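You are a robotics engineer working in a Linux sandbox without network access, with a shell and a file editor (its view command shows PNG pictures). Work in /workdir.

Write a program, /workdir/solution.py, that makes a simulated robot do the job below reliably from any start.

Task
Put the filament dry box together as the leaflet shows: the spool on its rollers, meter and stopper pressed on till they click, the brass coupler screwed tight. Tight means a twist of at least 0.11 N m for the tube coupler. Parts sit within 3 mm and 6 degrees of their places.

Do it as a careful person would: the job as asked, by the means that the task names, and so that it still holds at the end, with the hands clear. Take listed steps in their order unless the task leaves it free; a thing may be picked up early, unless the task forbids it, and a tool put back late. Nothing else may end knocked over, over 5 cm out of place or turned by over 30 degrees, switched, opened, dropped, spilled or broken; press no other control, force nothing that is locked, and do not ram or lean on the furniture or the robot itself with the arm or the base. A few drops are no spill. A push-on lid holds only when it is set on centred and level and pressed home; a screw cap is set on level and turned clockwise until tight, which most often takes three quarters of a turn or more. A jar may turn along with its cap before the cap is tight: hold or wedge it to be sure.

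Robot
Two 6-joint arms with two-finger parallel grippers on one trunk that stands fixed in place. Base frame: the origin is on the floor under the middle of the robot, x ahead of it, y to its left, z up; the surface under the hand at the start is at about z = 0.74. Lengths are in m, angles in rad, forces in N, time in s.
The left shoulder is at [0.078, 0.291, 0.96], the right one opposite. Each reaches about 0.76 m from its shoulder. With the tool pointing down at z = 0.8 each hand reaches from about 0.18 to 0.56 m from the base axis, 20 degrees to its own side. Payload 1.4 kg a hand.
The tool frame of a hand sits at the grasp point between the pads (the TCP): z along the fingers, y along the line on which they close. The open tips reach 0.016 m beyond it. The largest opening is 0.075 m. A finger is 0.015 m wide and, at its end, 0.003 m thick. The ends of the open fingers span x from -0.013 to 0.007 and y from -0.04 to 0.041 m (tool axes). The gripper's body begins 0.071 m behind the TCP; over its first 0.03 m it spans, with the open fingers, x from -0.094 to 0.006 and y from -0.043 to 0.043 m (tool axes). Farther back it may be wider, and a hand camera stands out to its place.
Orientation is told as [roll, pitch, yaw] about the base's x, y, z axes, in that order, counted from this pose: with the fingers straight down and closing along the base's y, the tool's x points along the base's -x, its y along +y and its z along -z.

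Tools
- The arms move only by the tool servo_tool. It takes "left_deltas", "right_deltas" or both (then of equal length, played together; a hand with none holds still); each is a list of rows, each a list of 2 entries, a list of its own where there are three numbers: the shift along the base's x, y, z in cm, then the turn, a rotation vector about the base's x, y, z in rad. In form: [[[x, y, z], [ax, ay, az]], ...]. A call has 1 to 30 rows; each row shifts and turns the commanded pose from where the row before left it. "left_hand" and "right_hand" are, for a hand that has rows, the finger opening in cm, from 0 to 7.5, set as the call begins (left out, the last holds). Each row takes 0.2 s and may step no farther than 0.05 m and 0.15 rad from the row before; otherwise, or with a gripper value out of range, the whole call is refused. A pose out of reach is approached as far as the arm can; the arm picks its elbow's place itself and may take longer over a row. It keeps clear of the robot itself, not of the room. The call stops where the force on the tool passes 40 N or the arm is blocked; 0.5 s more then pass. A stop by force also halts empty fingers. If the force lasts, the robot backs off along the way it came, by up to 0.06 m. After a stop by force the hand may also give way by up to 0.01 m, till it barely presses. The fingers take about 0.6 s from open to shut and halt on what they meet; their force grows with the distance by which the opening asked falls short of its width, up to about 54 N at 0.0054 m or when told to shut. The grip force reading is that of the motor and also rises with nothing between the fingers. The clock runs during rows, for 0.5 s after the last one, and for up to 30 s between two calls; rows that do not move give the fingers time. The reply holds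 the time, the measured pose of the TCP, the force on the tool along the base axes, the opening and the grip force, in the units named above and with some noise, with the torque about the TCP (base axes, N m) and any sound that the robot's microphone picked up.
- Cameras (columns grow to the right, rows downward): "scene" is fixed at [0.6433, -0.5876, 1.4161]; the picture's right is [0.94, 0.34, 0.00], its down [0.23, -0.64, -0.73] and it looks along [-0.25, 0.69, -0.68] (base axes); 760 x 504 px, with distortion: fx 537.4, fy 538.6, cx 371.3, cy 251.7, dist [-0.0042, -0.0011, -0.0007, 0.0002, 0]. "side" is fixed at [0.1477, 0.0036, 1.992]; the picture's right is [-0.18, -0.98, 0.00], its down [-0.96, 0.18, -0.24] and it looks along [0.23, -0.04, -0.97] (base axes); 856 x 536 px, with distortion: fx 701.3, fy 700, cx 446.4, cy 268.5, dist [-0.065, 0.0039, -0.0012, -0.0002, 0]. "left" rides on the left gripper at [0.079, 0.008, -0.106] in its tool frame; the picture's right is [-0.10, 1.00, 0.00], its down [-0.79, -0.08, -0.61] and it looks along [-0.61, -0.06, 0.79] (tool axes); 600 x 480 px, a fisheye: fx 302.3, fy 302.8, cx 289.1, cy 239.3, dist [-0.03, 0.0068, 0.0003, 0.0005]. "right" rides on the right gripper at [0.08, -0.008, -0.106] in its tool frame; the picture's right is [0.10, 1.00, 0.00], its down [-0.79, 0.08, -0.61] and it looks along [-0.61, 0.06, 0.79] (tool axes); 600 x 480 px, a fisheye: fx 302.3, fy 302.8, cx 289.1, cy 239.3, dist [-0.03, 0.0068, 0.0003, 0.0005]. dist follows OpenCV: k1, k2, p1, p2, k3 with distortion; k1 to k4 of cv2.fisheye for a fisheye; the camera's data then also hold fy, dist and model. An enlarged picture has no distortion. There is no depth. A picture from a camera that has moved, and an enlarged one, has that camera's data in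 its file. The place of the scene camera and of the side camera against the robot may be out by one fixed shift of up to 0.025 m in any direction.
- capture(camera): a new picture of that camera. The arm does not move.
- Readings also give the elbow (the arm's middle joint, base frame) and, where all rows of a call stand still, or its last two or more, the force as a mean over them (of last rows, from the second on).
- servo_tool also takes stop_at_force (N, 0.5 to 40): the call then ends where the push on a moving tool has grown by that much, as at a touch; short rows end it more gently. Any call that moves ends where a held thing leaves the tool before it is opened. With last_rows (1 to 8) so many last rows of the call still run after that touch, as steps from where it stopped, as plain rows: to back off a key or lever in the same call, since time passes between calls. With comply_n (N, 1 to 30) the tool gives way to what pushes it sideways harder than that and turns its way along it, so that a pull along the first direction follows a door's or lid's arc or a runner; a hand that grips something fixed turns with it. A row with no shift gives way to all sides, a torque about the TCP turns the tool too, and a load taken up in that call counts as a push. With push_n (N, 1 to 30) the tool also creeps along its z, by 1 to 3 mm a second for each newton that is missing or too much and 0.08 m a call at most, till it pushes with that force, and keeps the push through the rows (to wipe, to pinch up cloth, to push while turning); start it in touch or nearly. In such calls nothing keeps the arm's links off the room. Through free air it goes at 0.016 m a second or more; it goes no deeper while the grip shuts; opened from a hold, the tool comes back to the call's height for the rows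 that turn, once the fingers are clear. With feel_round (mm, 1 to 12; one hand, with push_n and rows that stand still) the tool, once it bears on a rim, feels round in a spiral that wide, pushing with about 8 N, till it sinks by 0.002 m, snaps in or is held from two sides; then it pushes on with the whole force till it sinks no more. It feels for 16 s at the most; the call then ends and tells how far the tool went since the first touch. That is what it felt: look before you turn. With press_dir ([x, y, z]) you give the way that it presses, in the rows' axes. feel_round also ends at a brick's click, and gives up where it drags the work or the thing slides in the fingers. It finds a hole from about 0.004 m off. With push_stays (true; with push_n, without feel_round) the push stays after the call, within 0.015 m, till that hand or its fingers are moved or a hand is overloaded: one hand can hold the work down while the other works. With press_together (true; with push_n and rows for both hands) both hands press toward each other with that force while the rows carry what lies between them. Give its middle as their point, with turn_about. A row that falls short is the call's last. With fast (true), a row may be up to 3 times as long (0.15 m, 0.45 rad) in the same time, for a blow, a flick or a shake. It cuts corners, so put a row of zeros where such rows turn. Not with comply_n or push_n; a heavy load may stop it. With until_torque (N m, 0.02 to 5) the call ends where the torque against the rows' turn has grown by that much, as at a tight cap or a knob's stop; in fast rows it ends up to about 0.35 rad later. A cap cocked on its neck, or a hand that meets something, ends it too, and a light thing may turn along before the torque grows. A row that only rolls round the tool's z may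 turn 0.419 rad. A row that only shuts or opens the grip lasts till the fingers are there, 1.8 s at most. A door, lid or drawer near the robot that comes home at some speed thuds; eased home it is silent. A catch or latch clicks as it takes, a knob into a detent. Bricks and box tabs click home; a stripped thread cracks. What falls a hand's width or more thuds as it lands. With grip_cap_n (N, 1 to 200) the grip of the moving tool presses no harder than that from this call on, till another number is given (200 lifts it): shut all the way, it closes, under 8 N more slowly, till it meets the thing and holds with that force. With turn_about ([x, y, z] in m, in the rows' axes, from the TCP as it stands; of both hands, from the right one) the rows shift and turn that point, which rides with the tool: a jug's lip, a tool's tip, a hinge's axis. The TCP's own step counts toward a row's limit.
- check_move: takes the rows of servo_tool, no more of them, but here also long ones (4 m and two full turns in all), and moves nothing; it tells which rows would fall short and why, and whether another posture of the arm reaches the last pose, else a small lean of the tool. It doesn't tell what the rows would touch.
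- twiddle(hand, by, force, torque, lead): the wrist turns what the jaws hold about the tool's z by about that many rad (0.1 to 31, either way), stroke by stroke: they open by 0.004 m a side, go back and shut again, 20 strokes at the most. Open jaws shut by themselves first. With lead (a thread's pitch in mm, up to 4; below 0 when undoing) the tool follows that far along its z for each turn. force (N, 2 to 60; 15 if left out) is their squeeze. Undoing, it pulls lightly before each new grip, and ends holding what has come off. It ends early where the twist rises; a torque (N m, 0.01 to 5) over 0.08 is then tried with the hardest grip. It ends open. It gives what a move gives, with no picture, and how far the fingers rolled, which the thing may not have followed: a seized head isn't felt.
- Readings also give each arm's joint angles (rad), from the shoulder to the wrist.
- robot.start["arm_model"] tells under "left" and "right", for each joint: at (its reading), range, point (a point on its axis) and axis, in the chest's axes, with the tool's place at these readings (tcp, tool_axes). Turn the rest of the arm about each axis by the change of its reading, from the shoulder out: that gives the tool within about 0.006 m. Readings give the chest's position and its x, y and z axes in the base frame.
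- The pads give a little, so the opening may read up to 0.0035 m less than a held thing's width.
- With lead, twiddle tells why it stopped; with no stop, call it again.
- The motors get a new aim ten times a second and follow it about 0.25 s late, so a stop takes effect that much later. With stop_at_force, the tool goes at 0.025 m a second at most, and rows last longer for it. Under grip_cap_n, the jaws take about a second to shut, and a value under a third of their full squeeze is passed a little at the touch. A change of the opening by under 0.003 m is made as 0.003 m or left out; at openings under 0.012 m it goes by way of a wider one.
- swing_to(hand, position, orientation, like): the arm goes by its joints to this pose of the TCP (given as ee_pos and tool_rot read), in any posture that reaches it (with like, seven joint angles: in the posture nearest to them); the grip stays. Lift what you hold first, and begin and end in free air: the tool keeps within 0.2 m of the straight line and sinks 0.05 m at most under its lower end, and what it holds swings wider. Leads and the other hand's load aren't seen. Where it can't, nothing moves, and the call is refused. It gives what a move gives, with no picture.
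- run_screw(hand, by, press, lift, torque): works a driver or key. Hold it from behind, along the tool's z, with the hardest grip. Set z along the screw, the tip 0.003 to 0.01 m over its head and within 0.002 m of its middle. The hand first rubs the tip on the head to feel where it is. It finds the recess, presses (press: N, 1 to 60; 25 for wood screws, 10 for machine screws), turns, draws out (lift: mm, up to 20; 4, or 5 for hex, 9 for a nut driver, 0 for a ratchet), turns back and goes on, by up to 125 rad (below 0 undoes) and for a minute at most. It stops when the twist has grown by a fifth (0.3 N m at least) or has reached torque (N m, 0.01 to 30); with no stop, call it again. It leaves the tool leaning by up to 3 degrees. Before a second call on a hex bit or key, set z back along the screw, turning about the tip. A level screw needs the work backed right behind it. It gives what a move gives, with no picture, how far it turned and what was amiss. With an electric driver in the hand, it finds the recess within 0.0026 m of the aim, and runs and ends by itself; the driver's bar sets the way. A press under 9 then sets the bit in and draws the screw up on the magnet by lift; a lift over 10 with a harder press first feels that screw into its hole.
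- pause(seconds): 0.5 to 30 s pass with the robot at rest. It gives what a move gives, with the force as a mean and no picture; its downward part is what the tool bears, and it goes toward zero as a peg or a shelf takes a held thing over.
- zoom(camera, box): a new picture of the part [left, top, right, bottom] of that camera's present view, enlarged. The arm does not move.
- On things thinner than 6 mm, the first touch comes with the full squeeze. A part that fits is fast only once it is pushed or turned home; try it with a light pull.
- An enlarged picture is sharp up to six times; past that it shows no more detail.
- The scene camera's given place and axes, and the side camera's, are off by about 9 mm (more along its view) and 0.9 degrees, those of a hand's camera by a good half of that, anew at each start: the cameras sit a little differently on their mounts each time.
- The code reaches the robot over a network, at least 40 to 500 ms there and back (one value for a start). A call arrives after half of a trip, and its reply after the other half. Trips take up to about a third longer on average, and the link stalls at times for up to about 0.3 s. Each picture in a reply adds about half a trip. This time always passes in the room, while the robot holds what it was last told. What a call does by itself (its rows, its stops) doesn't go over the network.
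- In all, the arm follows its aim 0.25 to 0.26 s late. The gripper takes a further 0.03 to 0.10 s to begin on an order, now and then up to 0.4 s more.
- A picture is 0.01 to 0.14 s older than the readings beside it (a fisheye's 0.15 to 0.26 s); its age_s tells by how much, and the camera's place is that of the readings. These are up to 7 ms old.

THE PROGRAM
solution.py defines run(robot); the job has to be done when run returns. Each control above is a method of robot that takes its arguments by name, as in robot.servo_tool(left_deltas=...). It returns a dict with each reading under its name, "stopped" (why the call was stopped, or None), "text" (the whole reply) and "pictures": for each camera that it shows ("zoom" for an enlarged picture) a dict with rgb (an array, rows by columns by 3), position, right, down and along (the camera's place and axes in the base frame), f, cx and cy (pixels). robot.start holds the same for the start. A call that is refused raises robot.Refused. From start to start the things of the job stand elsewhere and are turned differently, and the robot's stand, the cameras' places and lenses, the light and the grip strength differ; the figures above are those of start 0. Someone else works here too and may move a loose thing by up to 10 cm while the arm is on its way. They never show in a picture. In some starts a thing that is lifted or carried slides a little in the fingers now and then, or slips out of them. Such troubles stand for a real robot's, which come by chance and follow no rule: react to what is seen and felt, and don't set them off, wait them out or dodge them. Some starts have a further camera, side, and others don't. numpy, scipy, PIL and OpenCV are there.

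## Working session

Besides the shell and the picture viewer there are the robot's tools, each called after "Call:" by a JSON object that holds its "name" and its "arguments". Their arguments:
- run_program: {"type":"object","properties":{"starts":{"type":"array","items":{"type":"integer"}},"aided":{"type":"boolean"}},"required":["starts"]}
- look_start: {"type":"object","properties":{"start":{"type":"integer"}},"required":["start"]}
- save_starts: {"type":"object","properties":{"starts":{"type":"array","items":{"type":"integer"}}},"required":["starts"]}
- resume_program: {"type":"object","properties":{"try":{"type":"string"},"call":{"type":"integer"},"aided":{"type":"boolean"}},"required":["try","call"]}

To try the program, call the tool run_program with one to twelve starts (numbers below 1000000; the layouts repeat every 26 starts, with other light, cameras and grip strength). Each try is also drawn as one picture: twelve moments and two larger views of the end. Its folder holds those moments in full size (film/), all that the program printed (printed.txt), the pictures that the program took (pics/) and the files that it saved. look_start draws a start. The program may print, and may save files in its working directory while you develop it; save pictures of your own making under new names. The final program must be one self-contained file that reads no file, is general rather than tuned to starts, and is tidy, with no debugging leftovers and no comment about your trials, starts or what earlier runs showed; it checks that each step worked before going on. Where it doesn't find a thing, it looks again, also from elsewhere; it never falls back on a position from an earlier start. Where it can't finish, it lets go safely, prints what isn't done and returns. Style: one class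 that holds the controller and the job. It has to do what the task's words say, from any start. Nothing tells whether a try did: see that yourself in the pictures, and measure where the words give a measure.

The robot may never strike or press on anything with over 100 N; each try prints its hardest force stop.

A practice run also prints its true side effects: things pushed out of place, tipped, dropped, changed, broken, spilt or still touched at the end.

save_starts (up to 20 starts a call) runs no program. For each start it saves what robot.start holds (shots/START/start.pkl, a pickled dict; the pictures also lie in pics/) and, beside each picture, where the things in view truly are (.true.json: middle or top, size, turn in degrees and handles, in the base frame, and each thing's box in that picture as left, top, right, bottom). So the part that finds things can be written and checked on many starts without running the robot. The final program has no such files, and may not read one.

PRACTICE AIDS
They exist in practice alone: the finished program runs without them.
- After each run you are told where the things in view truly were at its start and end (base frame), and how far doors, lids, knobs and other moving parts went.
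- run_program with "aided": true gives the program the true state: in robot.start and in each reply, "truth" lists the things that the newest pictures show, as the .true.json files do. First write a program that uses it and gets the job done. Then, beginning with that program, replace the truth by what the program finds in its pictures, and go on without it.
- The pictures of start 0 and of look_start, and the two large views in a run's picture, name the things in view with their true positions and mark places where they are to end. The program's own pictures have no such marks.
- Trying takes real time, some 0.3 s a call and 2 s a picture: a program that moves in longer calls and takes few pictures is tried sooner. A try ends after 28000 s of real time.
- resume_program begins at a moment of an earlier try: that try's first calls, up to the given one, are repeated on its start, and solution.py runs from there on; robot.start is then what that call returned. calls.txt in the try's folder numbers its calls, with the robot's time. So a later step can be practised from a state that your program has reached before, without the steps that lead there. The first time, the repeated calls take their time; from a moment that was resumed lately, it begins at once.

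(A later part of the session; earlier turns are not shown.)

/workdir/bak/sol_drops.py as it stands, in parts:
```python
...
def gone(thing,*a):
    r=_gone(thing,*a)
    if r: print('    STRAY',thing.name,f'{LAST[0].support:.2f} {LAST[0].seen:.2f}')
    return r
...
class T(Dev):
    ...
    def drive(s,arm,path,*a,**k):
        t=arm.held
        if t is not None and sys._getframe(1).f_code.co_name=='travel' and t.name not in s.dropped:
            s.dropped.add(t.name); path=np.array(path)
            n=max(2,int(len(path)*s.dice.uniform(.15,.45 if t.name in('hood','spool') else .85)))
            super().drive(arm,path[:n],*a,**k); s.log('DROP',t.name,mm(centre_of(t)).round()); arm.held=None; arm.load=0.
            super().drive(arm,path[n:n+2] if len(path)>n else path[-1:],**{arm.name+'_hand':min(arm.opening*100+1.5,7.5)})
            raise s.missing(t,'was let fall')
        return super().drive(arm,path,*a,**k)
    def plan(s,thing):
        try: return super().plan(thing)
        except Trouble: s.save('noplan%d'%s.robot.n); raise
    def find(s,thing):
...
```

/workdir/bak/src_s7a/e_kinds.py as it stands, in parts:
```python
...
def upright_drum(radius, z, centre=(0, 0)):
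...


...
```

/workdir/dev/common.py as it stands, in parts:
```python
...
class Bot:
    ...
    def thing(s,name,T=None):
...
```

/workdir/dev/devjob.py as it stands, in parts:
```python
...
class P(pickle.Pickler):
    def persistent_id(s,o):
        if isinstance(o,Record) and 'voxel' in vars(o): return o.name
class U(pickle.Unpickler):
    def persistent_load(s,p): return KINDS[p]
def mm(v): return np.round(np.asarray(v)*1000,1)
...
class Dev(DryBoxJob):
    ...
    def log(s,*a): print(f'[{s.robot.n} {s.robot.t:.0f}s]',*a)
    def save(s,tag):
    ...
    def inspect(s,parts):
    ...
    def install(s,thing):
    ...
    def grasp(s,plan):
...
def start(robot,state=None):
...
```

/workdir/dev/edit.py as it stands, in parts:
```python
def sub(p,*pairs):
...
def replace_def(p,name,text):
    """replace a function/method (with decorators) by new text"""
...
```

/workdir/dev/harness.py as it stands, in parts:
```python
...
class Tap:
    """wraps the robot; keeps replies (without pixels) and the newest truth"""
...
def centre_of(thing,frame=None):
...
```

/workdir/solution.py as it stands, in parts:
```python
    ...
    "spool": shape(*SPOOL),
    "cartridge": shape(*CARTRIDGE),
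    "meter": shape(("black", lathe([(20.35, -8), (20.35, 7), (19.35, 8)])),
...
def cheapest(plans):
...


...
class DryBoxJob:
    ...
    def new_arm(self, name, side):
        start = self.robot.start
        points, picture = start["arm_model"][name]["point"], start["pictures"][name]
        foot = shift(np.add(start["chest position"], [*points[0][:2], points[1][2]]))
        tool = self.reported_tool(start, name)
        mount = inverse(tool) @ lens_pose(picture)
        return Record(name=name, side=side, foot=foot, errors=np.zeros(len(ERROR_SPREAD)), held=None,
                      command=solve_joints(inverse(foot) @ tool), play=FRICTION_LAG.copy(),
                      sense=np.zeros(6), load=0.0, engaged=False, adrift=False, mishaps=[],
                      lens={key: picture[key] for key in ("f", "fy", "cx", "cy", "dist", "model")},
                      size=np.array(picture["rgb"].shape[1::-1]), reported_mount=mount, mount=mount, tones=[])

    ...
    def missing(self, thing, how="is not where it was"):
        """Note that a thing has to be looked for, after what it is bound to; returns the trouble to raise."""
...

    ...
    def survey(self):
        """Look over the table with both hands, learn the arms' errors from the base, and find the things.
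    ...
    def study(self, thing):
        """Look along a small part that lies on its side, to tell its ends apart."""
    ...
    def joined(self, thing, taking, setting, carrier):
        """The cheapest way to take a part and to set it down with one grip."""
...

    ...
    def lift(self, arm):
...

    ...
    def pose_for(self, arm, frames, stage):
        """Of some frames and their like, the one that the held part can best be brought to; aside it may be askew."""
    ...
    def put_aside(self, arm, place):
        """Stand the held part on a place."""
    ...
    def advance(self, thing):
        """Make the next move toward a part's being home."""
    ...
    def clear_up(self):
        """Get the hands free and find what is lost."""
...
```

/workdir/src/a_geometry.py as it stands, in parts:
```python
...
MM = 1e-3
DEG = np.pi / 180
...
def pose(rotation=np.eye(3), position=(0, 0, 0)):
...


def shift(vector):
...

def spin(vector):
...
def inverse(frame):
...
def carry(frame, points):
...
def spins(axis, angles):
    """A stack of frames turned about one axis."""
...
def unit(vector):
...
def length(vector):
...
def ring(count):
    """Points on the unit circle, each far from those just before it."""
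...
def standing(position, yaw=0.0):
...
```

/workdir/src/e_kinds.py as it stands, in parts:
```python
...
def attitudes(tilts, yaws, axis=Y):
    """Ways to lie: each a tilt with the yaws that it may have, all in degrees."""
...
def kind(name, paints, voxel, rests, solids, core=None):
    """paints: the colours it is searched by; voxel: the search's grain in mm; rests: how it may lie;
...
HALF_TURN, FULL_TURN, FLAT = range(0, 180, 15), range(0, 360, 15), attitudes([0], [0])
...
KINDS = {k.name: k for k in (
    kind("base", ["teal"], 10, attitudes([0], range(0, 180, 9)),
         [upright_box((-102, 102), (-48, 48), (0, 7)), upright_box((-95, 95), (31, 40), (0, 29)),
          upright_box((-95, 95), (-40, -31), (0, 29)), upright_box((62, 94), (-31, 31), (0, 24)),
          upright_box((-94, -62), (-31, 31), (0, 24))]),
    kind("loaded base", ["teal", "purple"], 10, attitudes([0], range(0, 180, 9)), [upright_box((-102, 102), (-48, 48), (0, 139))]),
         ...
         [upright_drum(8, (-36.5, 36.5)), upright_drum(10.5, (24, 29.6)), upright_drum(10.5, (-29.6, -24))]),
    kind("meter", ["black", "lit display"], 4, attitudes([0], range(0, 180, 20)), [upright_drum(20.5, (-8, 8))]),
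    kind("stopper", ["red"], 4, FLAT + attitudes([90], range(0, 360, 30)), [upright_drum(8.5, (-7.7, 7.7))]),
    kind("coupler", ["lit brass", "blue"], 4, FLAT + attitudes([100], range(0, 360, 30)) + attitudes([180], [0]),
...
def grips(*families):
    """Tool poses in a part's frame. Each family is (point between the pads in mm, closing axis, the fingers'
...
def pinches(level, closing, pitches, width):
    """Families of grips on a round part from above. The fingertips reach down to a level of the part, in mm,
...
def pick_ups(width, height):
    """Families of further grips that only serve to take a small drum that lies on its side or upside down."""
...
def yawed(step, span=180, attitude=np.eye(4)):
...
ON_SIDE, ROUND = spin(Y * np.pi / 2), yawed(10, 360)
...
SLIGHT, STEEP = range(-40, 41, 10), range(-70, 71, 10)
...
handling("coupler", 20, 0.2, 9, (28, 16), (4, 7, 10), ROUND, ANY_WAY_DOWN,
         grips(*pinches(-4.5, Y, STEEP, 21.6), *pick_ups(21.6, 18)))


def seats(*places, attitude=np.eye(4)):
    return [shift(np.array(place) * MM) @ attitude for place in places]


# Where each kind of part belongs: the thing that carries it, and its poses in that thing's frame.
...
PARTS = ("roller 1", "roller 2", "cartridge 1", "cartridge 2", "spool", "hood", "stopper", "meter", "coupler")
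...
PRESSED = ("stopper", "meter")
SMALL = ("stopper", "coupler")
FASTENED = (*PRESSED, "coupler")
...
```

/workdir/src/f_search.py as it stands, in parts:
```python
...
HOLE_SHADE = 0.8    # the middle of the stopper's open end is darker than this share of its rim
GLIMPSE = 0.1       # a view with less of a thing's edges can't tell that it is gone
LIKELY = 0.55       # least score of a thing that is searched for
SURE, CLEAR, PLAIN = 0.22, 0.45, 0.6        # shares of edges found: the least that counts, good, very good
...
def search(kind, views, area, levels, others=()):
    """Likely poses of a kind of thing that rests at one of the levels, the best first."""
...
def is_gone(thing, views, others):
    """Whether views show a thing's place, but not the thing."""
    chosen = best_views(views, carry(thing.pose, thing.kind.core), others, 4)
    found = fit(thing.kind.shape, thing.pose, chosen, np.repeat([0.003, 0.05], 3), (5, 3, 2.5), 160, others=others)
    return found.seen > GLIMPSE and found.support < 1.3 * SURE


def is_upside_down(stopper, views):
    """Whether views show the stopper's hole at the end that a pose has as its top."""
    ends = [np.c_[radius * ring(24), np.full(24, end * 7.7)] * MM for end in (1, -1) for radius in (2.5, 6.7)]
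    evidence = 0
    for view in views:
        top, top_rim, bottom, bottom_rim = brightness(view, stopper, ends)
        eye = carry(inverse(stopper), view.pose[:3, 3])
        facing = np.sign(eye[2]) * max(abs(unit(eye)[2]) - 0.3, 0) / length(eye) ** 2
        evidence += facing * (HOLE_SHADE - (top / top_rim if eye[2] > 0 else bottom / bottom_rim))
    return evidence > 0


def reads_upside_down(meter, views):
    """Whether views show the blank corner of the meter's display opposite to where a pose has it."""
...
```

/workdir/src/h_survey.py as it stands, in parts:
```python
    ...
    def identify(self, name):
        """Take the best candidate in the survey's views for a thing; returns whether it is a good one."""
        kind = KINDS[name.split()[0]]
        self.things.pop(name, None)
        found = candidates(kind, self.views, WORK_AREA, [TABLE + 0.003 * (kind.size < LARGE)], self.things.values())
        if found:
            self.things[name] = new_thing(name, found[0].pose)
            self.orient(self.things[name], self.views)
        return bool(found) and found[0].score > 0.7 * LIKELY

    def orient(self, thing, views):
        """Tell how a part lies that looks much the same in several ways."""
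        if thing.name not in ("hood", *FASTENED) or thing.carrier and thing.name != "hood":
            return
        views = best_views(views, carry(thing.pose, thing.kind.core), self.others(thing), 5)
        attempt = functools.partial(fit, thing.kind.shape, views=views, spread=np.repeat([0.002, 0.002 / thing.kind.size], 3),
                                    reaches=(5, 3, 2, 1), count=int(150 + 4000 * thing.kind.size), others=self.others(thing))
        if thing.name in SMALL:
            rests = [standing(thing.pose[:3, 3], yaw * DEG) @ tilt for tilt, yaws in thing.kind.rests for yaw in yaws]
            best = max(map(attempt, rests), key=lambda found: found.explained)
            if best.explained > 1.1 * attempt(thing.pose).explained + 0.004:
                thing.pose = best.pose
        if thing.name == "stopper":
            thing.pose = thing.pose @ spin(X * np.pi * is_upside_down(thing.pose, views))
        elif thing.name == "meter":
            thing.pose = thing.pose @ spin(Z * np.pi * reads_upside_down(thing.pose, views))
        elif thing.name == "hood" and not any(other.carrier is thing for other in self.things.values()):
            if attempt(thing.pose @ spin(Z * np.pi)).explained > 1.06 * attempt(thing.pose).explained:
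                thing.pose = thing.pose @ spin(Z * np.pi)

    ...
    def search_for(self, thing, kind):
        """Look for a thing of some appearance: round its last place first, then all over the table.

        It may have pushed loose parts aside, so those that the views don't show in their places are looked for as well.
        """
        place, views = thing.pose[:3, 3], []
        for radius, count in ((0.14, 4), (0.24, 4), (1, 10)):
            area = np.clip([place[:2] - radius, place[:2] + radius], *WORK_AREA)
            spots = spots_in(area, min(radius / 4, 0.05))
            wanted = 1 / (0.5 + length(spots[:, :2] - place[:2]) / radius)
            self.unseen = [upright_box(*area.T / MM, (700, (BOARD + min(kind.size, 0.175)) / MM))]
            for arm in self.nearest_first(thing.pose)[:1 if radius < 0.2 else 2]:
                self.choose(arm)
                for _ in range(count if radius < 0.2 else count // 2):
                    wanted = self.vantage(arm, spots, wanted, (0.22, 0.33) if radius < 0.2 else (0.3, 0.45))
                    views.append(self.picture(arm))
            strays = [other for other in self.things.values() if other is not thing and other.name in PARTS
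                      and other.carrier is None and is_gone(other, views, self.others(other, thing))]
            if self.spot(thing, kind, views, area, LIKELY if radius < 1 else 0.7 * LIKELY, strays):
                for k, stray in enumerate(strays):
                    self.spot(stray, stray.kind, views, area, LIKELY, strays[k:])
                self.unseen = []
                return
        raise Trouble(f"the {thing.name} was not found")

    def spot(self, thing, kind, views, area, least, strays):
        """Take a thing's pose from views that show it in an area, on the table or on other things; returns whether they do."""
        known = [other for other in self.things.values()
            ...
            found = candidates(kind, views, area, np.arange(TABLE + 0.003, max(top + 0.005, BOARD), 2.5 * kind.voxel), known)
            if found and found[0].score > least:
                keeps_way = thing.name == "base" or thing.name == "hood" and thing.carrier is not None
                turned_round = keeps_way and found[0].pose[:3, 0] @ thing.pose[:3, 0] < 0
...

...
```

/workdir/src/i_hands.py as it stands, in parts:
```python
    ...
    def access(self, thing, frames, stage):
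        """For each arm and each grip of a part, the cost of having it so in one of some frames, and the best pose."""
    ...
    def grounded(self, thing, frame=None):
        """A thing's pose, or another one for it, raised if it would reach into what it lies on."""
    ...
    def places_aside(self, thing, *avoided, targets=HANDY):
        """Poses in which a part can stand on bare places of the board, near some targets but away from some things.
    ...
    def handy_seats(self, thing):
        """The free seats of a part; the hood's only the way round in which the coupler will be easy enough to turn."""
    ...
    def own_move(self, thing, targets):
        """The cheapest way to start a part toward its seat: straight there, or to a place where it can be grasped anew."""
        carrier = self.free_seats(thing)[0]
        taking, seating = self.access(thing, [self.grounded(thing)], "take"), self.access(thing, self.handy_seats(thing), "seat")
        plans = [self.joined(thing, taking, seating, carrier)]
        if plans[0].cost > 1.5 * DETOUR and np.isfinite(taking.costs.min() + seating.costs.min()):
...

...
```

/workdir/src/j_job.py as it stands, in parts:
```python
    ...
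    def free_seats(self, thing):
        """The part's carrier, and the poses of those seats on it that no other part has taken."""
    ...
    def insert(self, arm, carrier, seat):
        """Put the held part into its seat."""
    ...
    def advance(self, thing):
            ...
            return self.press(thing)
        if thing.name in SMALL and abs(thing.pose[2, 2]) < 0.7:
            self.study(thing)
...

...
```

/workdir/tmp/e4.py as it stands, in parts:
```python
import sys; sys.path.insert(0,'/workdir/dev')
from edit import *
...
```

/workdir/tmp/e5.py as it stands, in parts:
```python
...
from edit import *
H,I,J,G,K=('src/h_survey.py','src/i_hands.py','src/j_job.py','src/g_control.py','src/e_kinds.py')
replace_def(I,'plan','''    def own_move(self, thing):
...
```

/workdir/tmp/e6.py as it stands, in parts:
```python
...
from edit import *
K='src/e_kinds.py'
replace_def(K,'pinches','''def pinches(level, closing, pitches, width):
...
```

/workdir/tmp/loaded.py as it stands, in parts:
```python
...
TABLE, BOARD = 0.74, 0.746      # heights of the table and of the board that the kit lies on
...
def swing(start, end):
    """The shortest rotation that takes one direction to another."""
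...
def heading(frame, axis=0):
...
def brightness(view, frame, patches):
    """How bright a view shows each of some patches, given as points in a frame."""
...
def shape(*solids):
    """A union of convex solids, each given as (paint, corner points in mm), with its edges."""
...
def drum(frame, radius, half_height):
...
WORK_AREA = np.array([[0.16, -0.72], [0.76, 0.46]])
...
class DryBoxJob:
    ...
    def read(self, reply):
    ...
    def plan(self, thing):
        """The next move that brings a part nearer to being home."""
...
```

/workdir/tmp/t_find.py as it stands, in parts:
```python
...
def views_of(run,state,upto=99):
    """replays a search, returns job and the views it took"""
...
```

View /workdir/tmp/m.png

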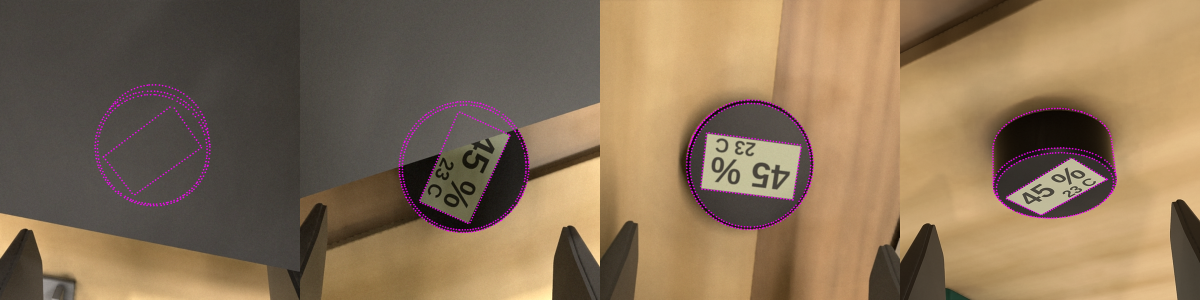

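```bash
cd /workdir; grep -n "def ring" -A4 src/a_geometry.py; python3 - <<'E'
import sys; sys.path.insert(0,'dev')
from edit import *
sub('src/e_kinds.py',
('''    kind("meter", ["black", "lit display"], 4, attitudes([0], range(0, 180, 20)), [upright_drum(20.5, (-8, 8))]),''',
'''    kind("meter", ["black", "lit display"], 4,
         attitudes([0], range(0, 180, 20)) + attitudes([90], range(0, 360, 20)) + attitudes([180], [0]), [upright_drum(20.5, (-8, 8))]),'''),
('''         grips(*pinches(-4.5, Y, STEEP, 21.6), *pick_ups(21.6, 18)))
''','''         grips(*pinches(-4.5, Y, STEEP, 21.6), *pick_ups(21.6, 18)))

# A meter that isn't face up is handled like a plain drum. Let go a little off its edge or its back, it rights itself.
UPSET_METER = Record(**{**vars(KINDS["meter"]), "turns": np.array(ROUND),
                        "stands": [each for tilt in (20, 100) for each in yawed(90, 360, spin(Y * tilt * DEG))] + [spin(X * np.pi)],
                        "grips": grips(*pinches(-3, Y, STEEP, 41), *pick_ups(41, 16))})
'''))
replace_def('src/f_search.py','is_upside_down','''def is_upside_down(thing, views):
    """Whether views show the stopper's hole or the meter's blank back at the end that its pose has as its top."""
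    circle, evidence = np.c_[ring(24), np.zeros(24)] * MM, 0
    for view in views:
        eye = carry(inverse(thing.pose), view.pose[:3, 3])
        end = thing.pose @ shift(Z * np.sign(eye[2]) * thing.kind.shape.high[2])
        if thing.name == "stopper":
            middle, rim = brightness(view, end, [2.5 * circle, 6.7 * circle])
            like_top = middle / rim - HOLE_SHADE
        else:
            shades = brightness(view, end, [spot + 1.5 * circle for spot in np.r_[6 * circle[::4], 13 * circle[::2]]])
            like_top = np.log(shades.max() / shades.min() / CONTRAST)
        evidence -= like_top * np.sign(eye[2]) * max(abs(unit(eye)[2]) - 0.3, 0) / length(eye) ** 2
    return evidence > 0
''')
sub('src/f_search.py',
('''GLIMPSE = 0.1 ''','''CONTRAST = 1.7      # the shades on the meter's blank back differ by less than this factor
GLIMPSE = 0.1 '''),
('return found.seen > GLIMPSE and found.support < 1.3 * SURE','return found.seen > 5 * GLIMPSE and found.support < 0.7 * SURE'))
sub('src/h_survey.py',
('''        if thing.name in SMALL:
            rests = [standing(thing.pose[:3, 3], yaw * DEG) @ tilt for tilt, yaws in thing.kind.rests for yaw in yaws]
            best = max(map(attempt, rests), key=lambda found: found.explained)
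            if best.explained > 1.1 * attempt(thing.pose).explained + 0.004:
                thing.pose = best.pose
        if thing.name == "stopper":
            thing.pose = thing.pose @ spin(X * np.pi * is_upside_down(thing.pose, views))
        elif thing.name == "meter":
            thing.pose = thing.pose @ spin(Z * np.pi * reads_upside_down(thing.pose, views))
        elif''','''
        def clearly_best(poses):
            best = max(map(attempt, poses), key=lambda found: found.explained)
            return best.pose if best.explained > 1.1 * attempt(thing.pose).explained + 0.004 else thing.pose

        if thing.name in SMALL:
            thing.pose = clearly_best(standing(thing.pose[:3, 3], yaw * DEG) @ tilt for tilt, yaws in thing.kind.rests for yaw in yaws)
        if thing.name in PRESSED:
            thing.pose = thing.pose @ spin(X * np.pi * is_upside_down(thing, views))
        if thing.name == "meter":
            thing.kind = KINDS["meter"] if thing.pose[2, 2] > 0.7 else UPSET_METER
            thing.pose = clearly_best(thing.pose @ spins(Z, np.multiply(HALF_TURN, DEG)))
            thing.pose = thing.pose @ spin(Z * np.pi * (thing.kind is not UPSET_METER and reads_upside_down(thing.pose, views)))
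        elif'''),
('''        return bool(found) and found[0].score > 0.7 * LIKELY''','''        return bool(found) and found[0].score > 0.7 * LIKELY'''),
('''            strays = [other for other in self.things.values() if other is not thing and other.name in PARTS
''','''            strays = [other for other in self.things.values() if other is not thing and other.name in PARTS and other.name != "hood"
'''),
('''            if self.spot(thing, kind, views, area, LIKELY if radius < 1 else 0.7 * LIKELY, strays):
                for k, stray in enumerate(strays):
                    self.spot(stray, stray.kind, views, area, LIKELY, strays[k:])''',
'''            if self.spot(thing, kind, views, area, strays):
                for k, stray in enumerate(strays):
                    self.spot(stray, stray.kind, views, area, strays[k:])'''),
('def spot(self, thing, kind, views, area, least, strays):','def spot(self, thing, kind, views, area, strays):'),
('''            if found and found[0].score > least:
''','''            found = list(filter(is_likely, found))
            if found:
'''))
sub('src/i_hands.py',
('''        carrier = self.free_seats(thing)[0]
        taking, seating = self.access(thing, [self.grounded(thing)], "take"), self.access(thing, self.handy_seats(thing), "seat")
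''','''        carrier, seats = self.free_seats(thing)[0], self.handy_seats(thing)
        if thing.kind is UPSET_METER:      # it has to lie face up first
            carrier, seats = self.board, [place for place in self.places_aside(thing, targets=targets) if place[2, 2] > 0.7]
        taking, seating = self.access(thing, [self.grounded(thing)], "take"), self.access(thing, seats, "seat")
'''))
sub('src/j_job.py',('if thing.name in SMALL and abs(thing.pose[2, 2]) < 0.7:','if thing.name in FASTENED and abs(thing.pose[2, 2]) < 0.7:'))
sub('dev/devjob.py',("return o.name\n","return 'upset' if o is UPSET_METER else o.name\n"),("return KINDS[p]","return UPSET_METER if p=='upset' else KINDS[p]"))
E
sh dev/build.sh; cd tmp; python3 t_bench.py 'meter'
```

```text
89:def ring(count):
90-    """Points on the unit circle, each far from those just before it."""
91-    angles = np.arange(count) * 2.4
92-    return np.c_[np.cos(angles), np.sin(angles)]
93-
2317 lines, widest 140
0 meter 164 0.746 | 63,81 vs 9,22 3s
14 meter 0 0.746 | 65,107 vs - 1s
23 meter 90 0.739 | 56,72 vs 8,21 3s
24 meter 0 0.746 | 53,97 vs - 1s
8 meter 23 0.744 | 65,103 vs - 1s
```

```bash
cd /workdir; sed -i 's/np.r_\[6 \* circle\[::4\], 13 \* circle\[::2\]\]/np.r_[6 * circle[:6], 13 * circle[:12]]/' src/f_search.py; cd tmp; cat > t_m.py <<'E'
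from t_find import *
for run,st in(('041_start0','591'),('041_start23','238'),('041_start8',None),('041_start24',None)):
    if st is None:
        import re; st=re.search(r'\[(\d+) .*FIND meter',open(f'/workdir/runs/{run}/log.txt').read()).group(1)
    job,V=views_of(run,f'state_find{st}.pkl',4); th=job.things['meter']; place=th.pose[:3,3]
    area=np.clip([place[:2]-.14,place[:2]+.14],*WORK_AREA)
    print(job.spot(th,th.kind,V,area,[]),th.pose[:3,2].round(2).tolist(),round(heading(th.pose)/DEG),th.kind is UPSET_METER,job.robot.truth['meter'][0]); job.unseen=[]; job.lost=[]
    for step in range(4):
        t0=time.time()
        try: p=job.plan(th)
        except Trouble as e: print(e); break
        tool=p.thing.pose@p.grip; new=p.carrier.pose@p.seat; t2=new@(p.thing.kind.grips.tools[0]*0+np.eye(4))
        print('  plan',p.thing.name,p.arm.name,round(p.cost,1),p.width,p.carrier.name,'take tilt',round(np.arccos(-tool[2,2])/DEG),'-> tilt',round(np.arccos(new[2,2])/DEG),mm(new[:3,3]),f'{time.time()-t0:.0f}s')
        if p.carrier is not job.board: break
        if p.thing is th:
            a=np.arccos(new[2,2]); to=0 if a<.7 else np.pi/2 if a<2.3 else np.pi
            new=pose(swing(new[:3,2],unit(new[:3,2]*[1,1,0]+1e-6*X)*np.sin(to)+Z*np.cos(to))@new[:3,:3],np.r_[new[:2,3],BOARD+(.0205 if to==np.pi/2 else .008)])
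            th.kind=KINDS['meter'] if to==0 else UPSET_METER
        p.thing.pose=new
E
python3 t_m.py
```

```text
    cand meter 1 levels 3s [(63, 81, [355, -258, 763]), (49, 68, [355, -258, 764]), (49, 68, [355, -258, 764])]
True [-0.19, 0.18, -0.96] 179 True {'name': 'humidity meter', 'centre': [0.367, -0.256, 0.762], 'size': [0.041, 0.041, 0.016], 'yaw': 175.0, 'tilt': 164, 'foot_top_z': [0.746, 0.778]}
  plan meter right 3.7 0.041 board take tilt 35 -> tilt 100 [ 330.9 -125.6  767. ] 7s
  plan meter left 0.8 0.041 board take tilt 40 -> tilt 20 [364.5 143.9 760.4] 3s
  plan meter left 0.9 0.041 hood take tilt 30 -> tilt 0 [481.2  12.  903.9] 0s
    cand meter 1 levels 3s [(56, 72, [260, -56, 768]), (56, 67, [260, -56, 768]), (47, 62, [260, -56, 767])]
[246 609s]   ORIENT meter by 180 now 89 [90]
True [-0.24, -0.97, 0.02] -46 True {'name': 'humidity meter', 'centre': [0.272, -0.047, 0.767], 'size': [0.041, 0.041, 0.016], 'yaw': -13.0, 'tilt': 90, 'foot_top_z': [0.739, 0.794]}
  plan spool right 4.5 0.0475 board take tilt 40 -> tilt 90 [247.5  24.6 805.1] 32s
  plan meter right 1.1 0.041 board take tilt 49 -> tilt 20 [ 227.5 -124.8  759.7] 3s
  plan meter left 0.5 0.041 hood take tilt 10 -> tilt 1 [466.1 146.8 895.2] 0s
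    cand meter 1 levels 1s [(65, 103, [329, -184, 762]), (52, 86, [329, -184, 762]), (52, 86, [329, -184, 762])]
[67 177s]   ORIENT meter by 180 now 22 [23]
True [0.28, 0.26, 0.92] -58 False {'name': 'humidity meter', 'centre': [0.325, -0.19, 0.761], 'size': [0.041, 0.041, 0.016], 'yaw': -58.0, 'tilt': 23, 'foot_top_z': [0.744, 0.778]}
  plan meter left 0.8 0.041 hood take tilt 12 -> tilt 1 [415.8 210.4 895.3] 0s
    cand meter 1 levels 1s [(53, 97, [371, -49, 761]), (57, 95, [371, -49, 761]), (43, 81, [371, -49, 760])]
[62 191s]   ORIENT meter by 180 now 3 [0]
True [0.02, 0.05, 1.0] -13 False {'name': 'humidity meter', 'centre': [0.375, -0.054, 0.754], 'size': [0.041, 0.041, 0.016], 'yaw': -14.0, 'tilt': 0, 'foot_top_z': [0.746, 0.762]}
  plan meter left 3.1 0.041 board take tilt 3 -> tilt 0 [345.8  13.2 754.3] 2s
  plan meter left 1.1 0.041 hood take tilt 30 -> tilt 1 [569.9  99.2 895.4] 0s
```

```bash
cd /workdir; cat > bak/sol_upset.py <<'E'
import sys; sys.path.insert(0,'/workdir/dev')
from devjob import *
_gone=harness.is_gone
def gone(thing,*a):
    r=_gone(thing,*a)
    if r: print('    STRAY',thing.name,f'{LAST[0].support:.2f} {LAST[0].seen:.2f}')
    return r
harness.is_gone=gone
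class T(Dev):
    """upsets the meter and lets the cartridges fall, to try the recovery"""
    def tip(s,m,tilt):
        m.kind=Record(**{**vars(UPSET_METER),'stands':yawed(90,360,spin(Y*tilt*DEG))})
        try:
            taking=s.access(m,[s.grounded(m)],'take')
            plan=cheapest([s.joined(m,taking,s.access(m,[p],'take'),s.board) for p in s.places_aside(m)])
        finally: m.kind=UPSET_METER
        if not np.isfinite(plan.cost): return s.log('NO TIP')
        with s.trying():
            s.grasp(plan); m.kind=UPSET_METER; s.lift(plan.arm); s.put_aside(plan.arm,s.pose_for(plan.arm,[s.board.pose@plan.seat],'take'))
        with s.trying(): s.clear_up()
        s.log('TIPPED',s.robot.truth['meter'])
    def assemble(s):
        s.dropped=[]; s.survey(); s.save('survey'); s.dice=np.random.default_rng(int(s.robot.start['pictures']['left']['rgb'].sum()))
        m=s.things['meter']; s.tip(m,78)
        if s.dice.random()<.65:
            if abs(m.pose[2,2])<.7: s.study(m)
            s.tip(m,150)
        m.kind=KINDS['meter']; m.pose=standing(m.pose[:3,3]+[.02,.02,.03],0.); s.lost.append(m)
        for k in range(8):
            with s.trying():
                s.clear_up()
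                if m.kind is not UPSET_METER: break
                s.advance(m)
        s.log('RIGHTED' if m.kind is not UPSET_METER else 'NOT RIGHTED',k,heading(m.pose)/DEG,s.robot.truth['meter'])
        for name in PARTS[:4]: s.install(s.things[name])
        s.inspect([s.things[n] for n in PARTS[:4]])
        for name in PARTS[:4]: s.install(s.things[name])
    def drive(s,arm,path,*a,**k):
        t=arm.held
        if t is not None and sys._getframe(1).f_code.co_name=='travel' and t.kind.name=='cartridge' and t.name not in s.dropped:
            s.dropped.append(t.name); path=np.array(path)
            n=max(2,int(len(path)*s.dice.uniform(.15,.95)))
            super().drive(arm,path[:n],*a,**k); s.log('DROP',t.name,mm(centre_of(t)).round()); arm.held=None; arm.load=0.
            super().drive(arm,path[n:n+2] if len(path)>n else path[-1:],**{arm.name+'_hand':min(arm.opening*100+1.5,7.5)})
            raise s.missing(t,'was let fall')
        return super().drive(arm,path,*a,**k)
    def plan(s,thing):
        try: return super().plan(thing)
        except Trouble: s.save('noplan%d'%s.robot.n); raise
    def find(s,thing):
        s.save('find%d'%s.robot.n); super().find(thing)
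    @contextlib.contextmanager
    def trying(s):
        with super().trying():
            try: yield
            except ValueError: traceback.print_exc(file=sys.stdout); raise
def run(robot):
    sys.stdout=open('log.txt','w',buffering=1)
    job=T(Tap(robot))
    try: job.run()
    except Exception: traceback.print_exc(file=sys.stdout)
    finally: job.robot.save(); job.save('end'); print('CPU',time.process_time())
E
cp bak/sol_upset.py solution.py; cp -r src bak/src_042; df -h /workdir | tail -1
```

```text
/dev/vda        252G   17G   65G  21% /
```

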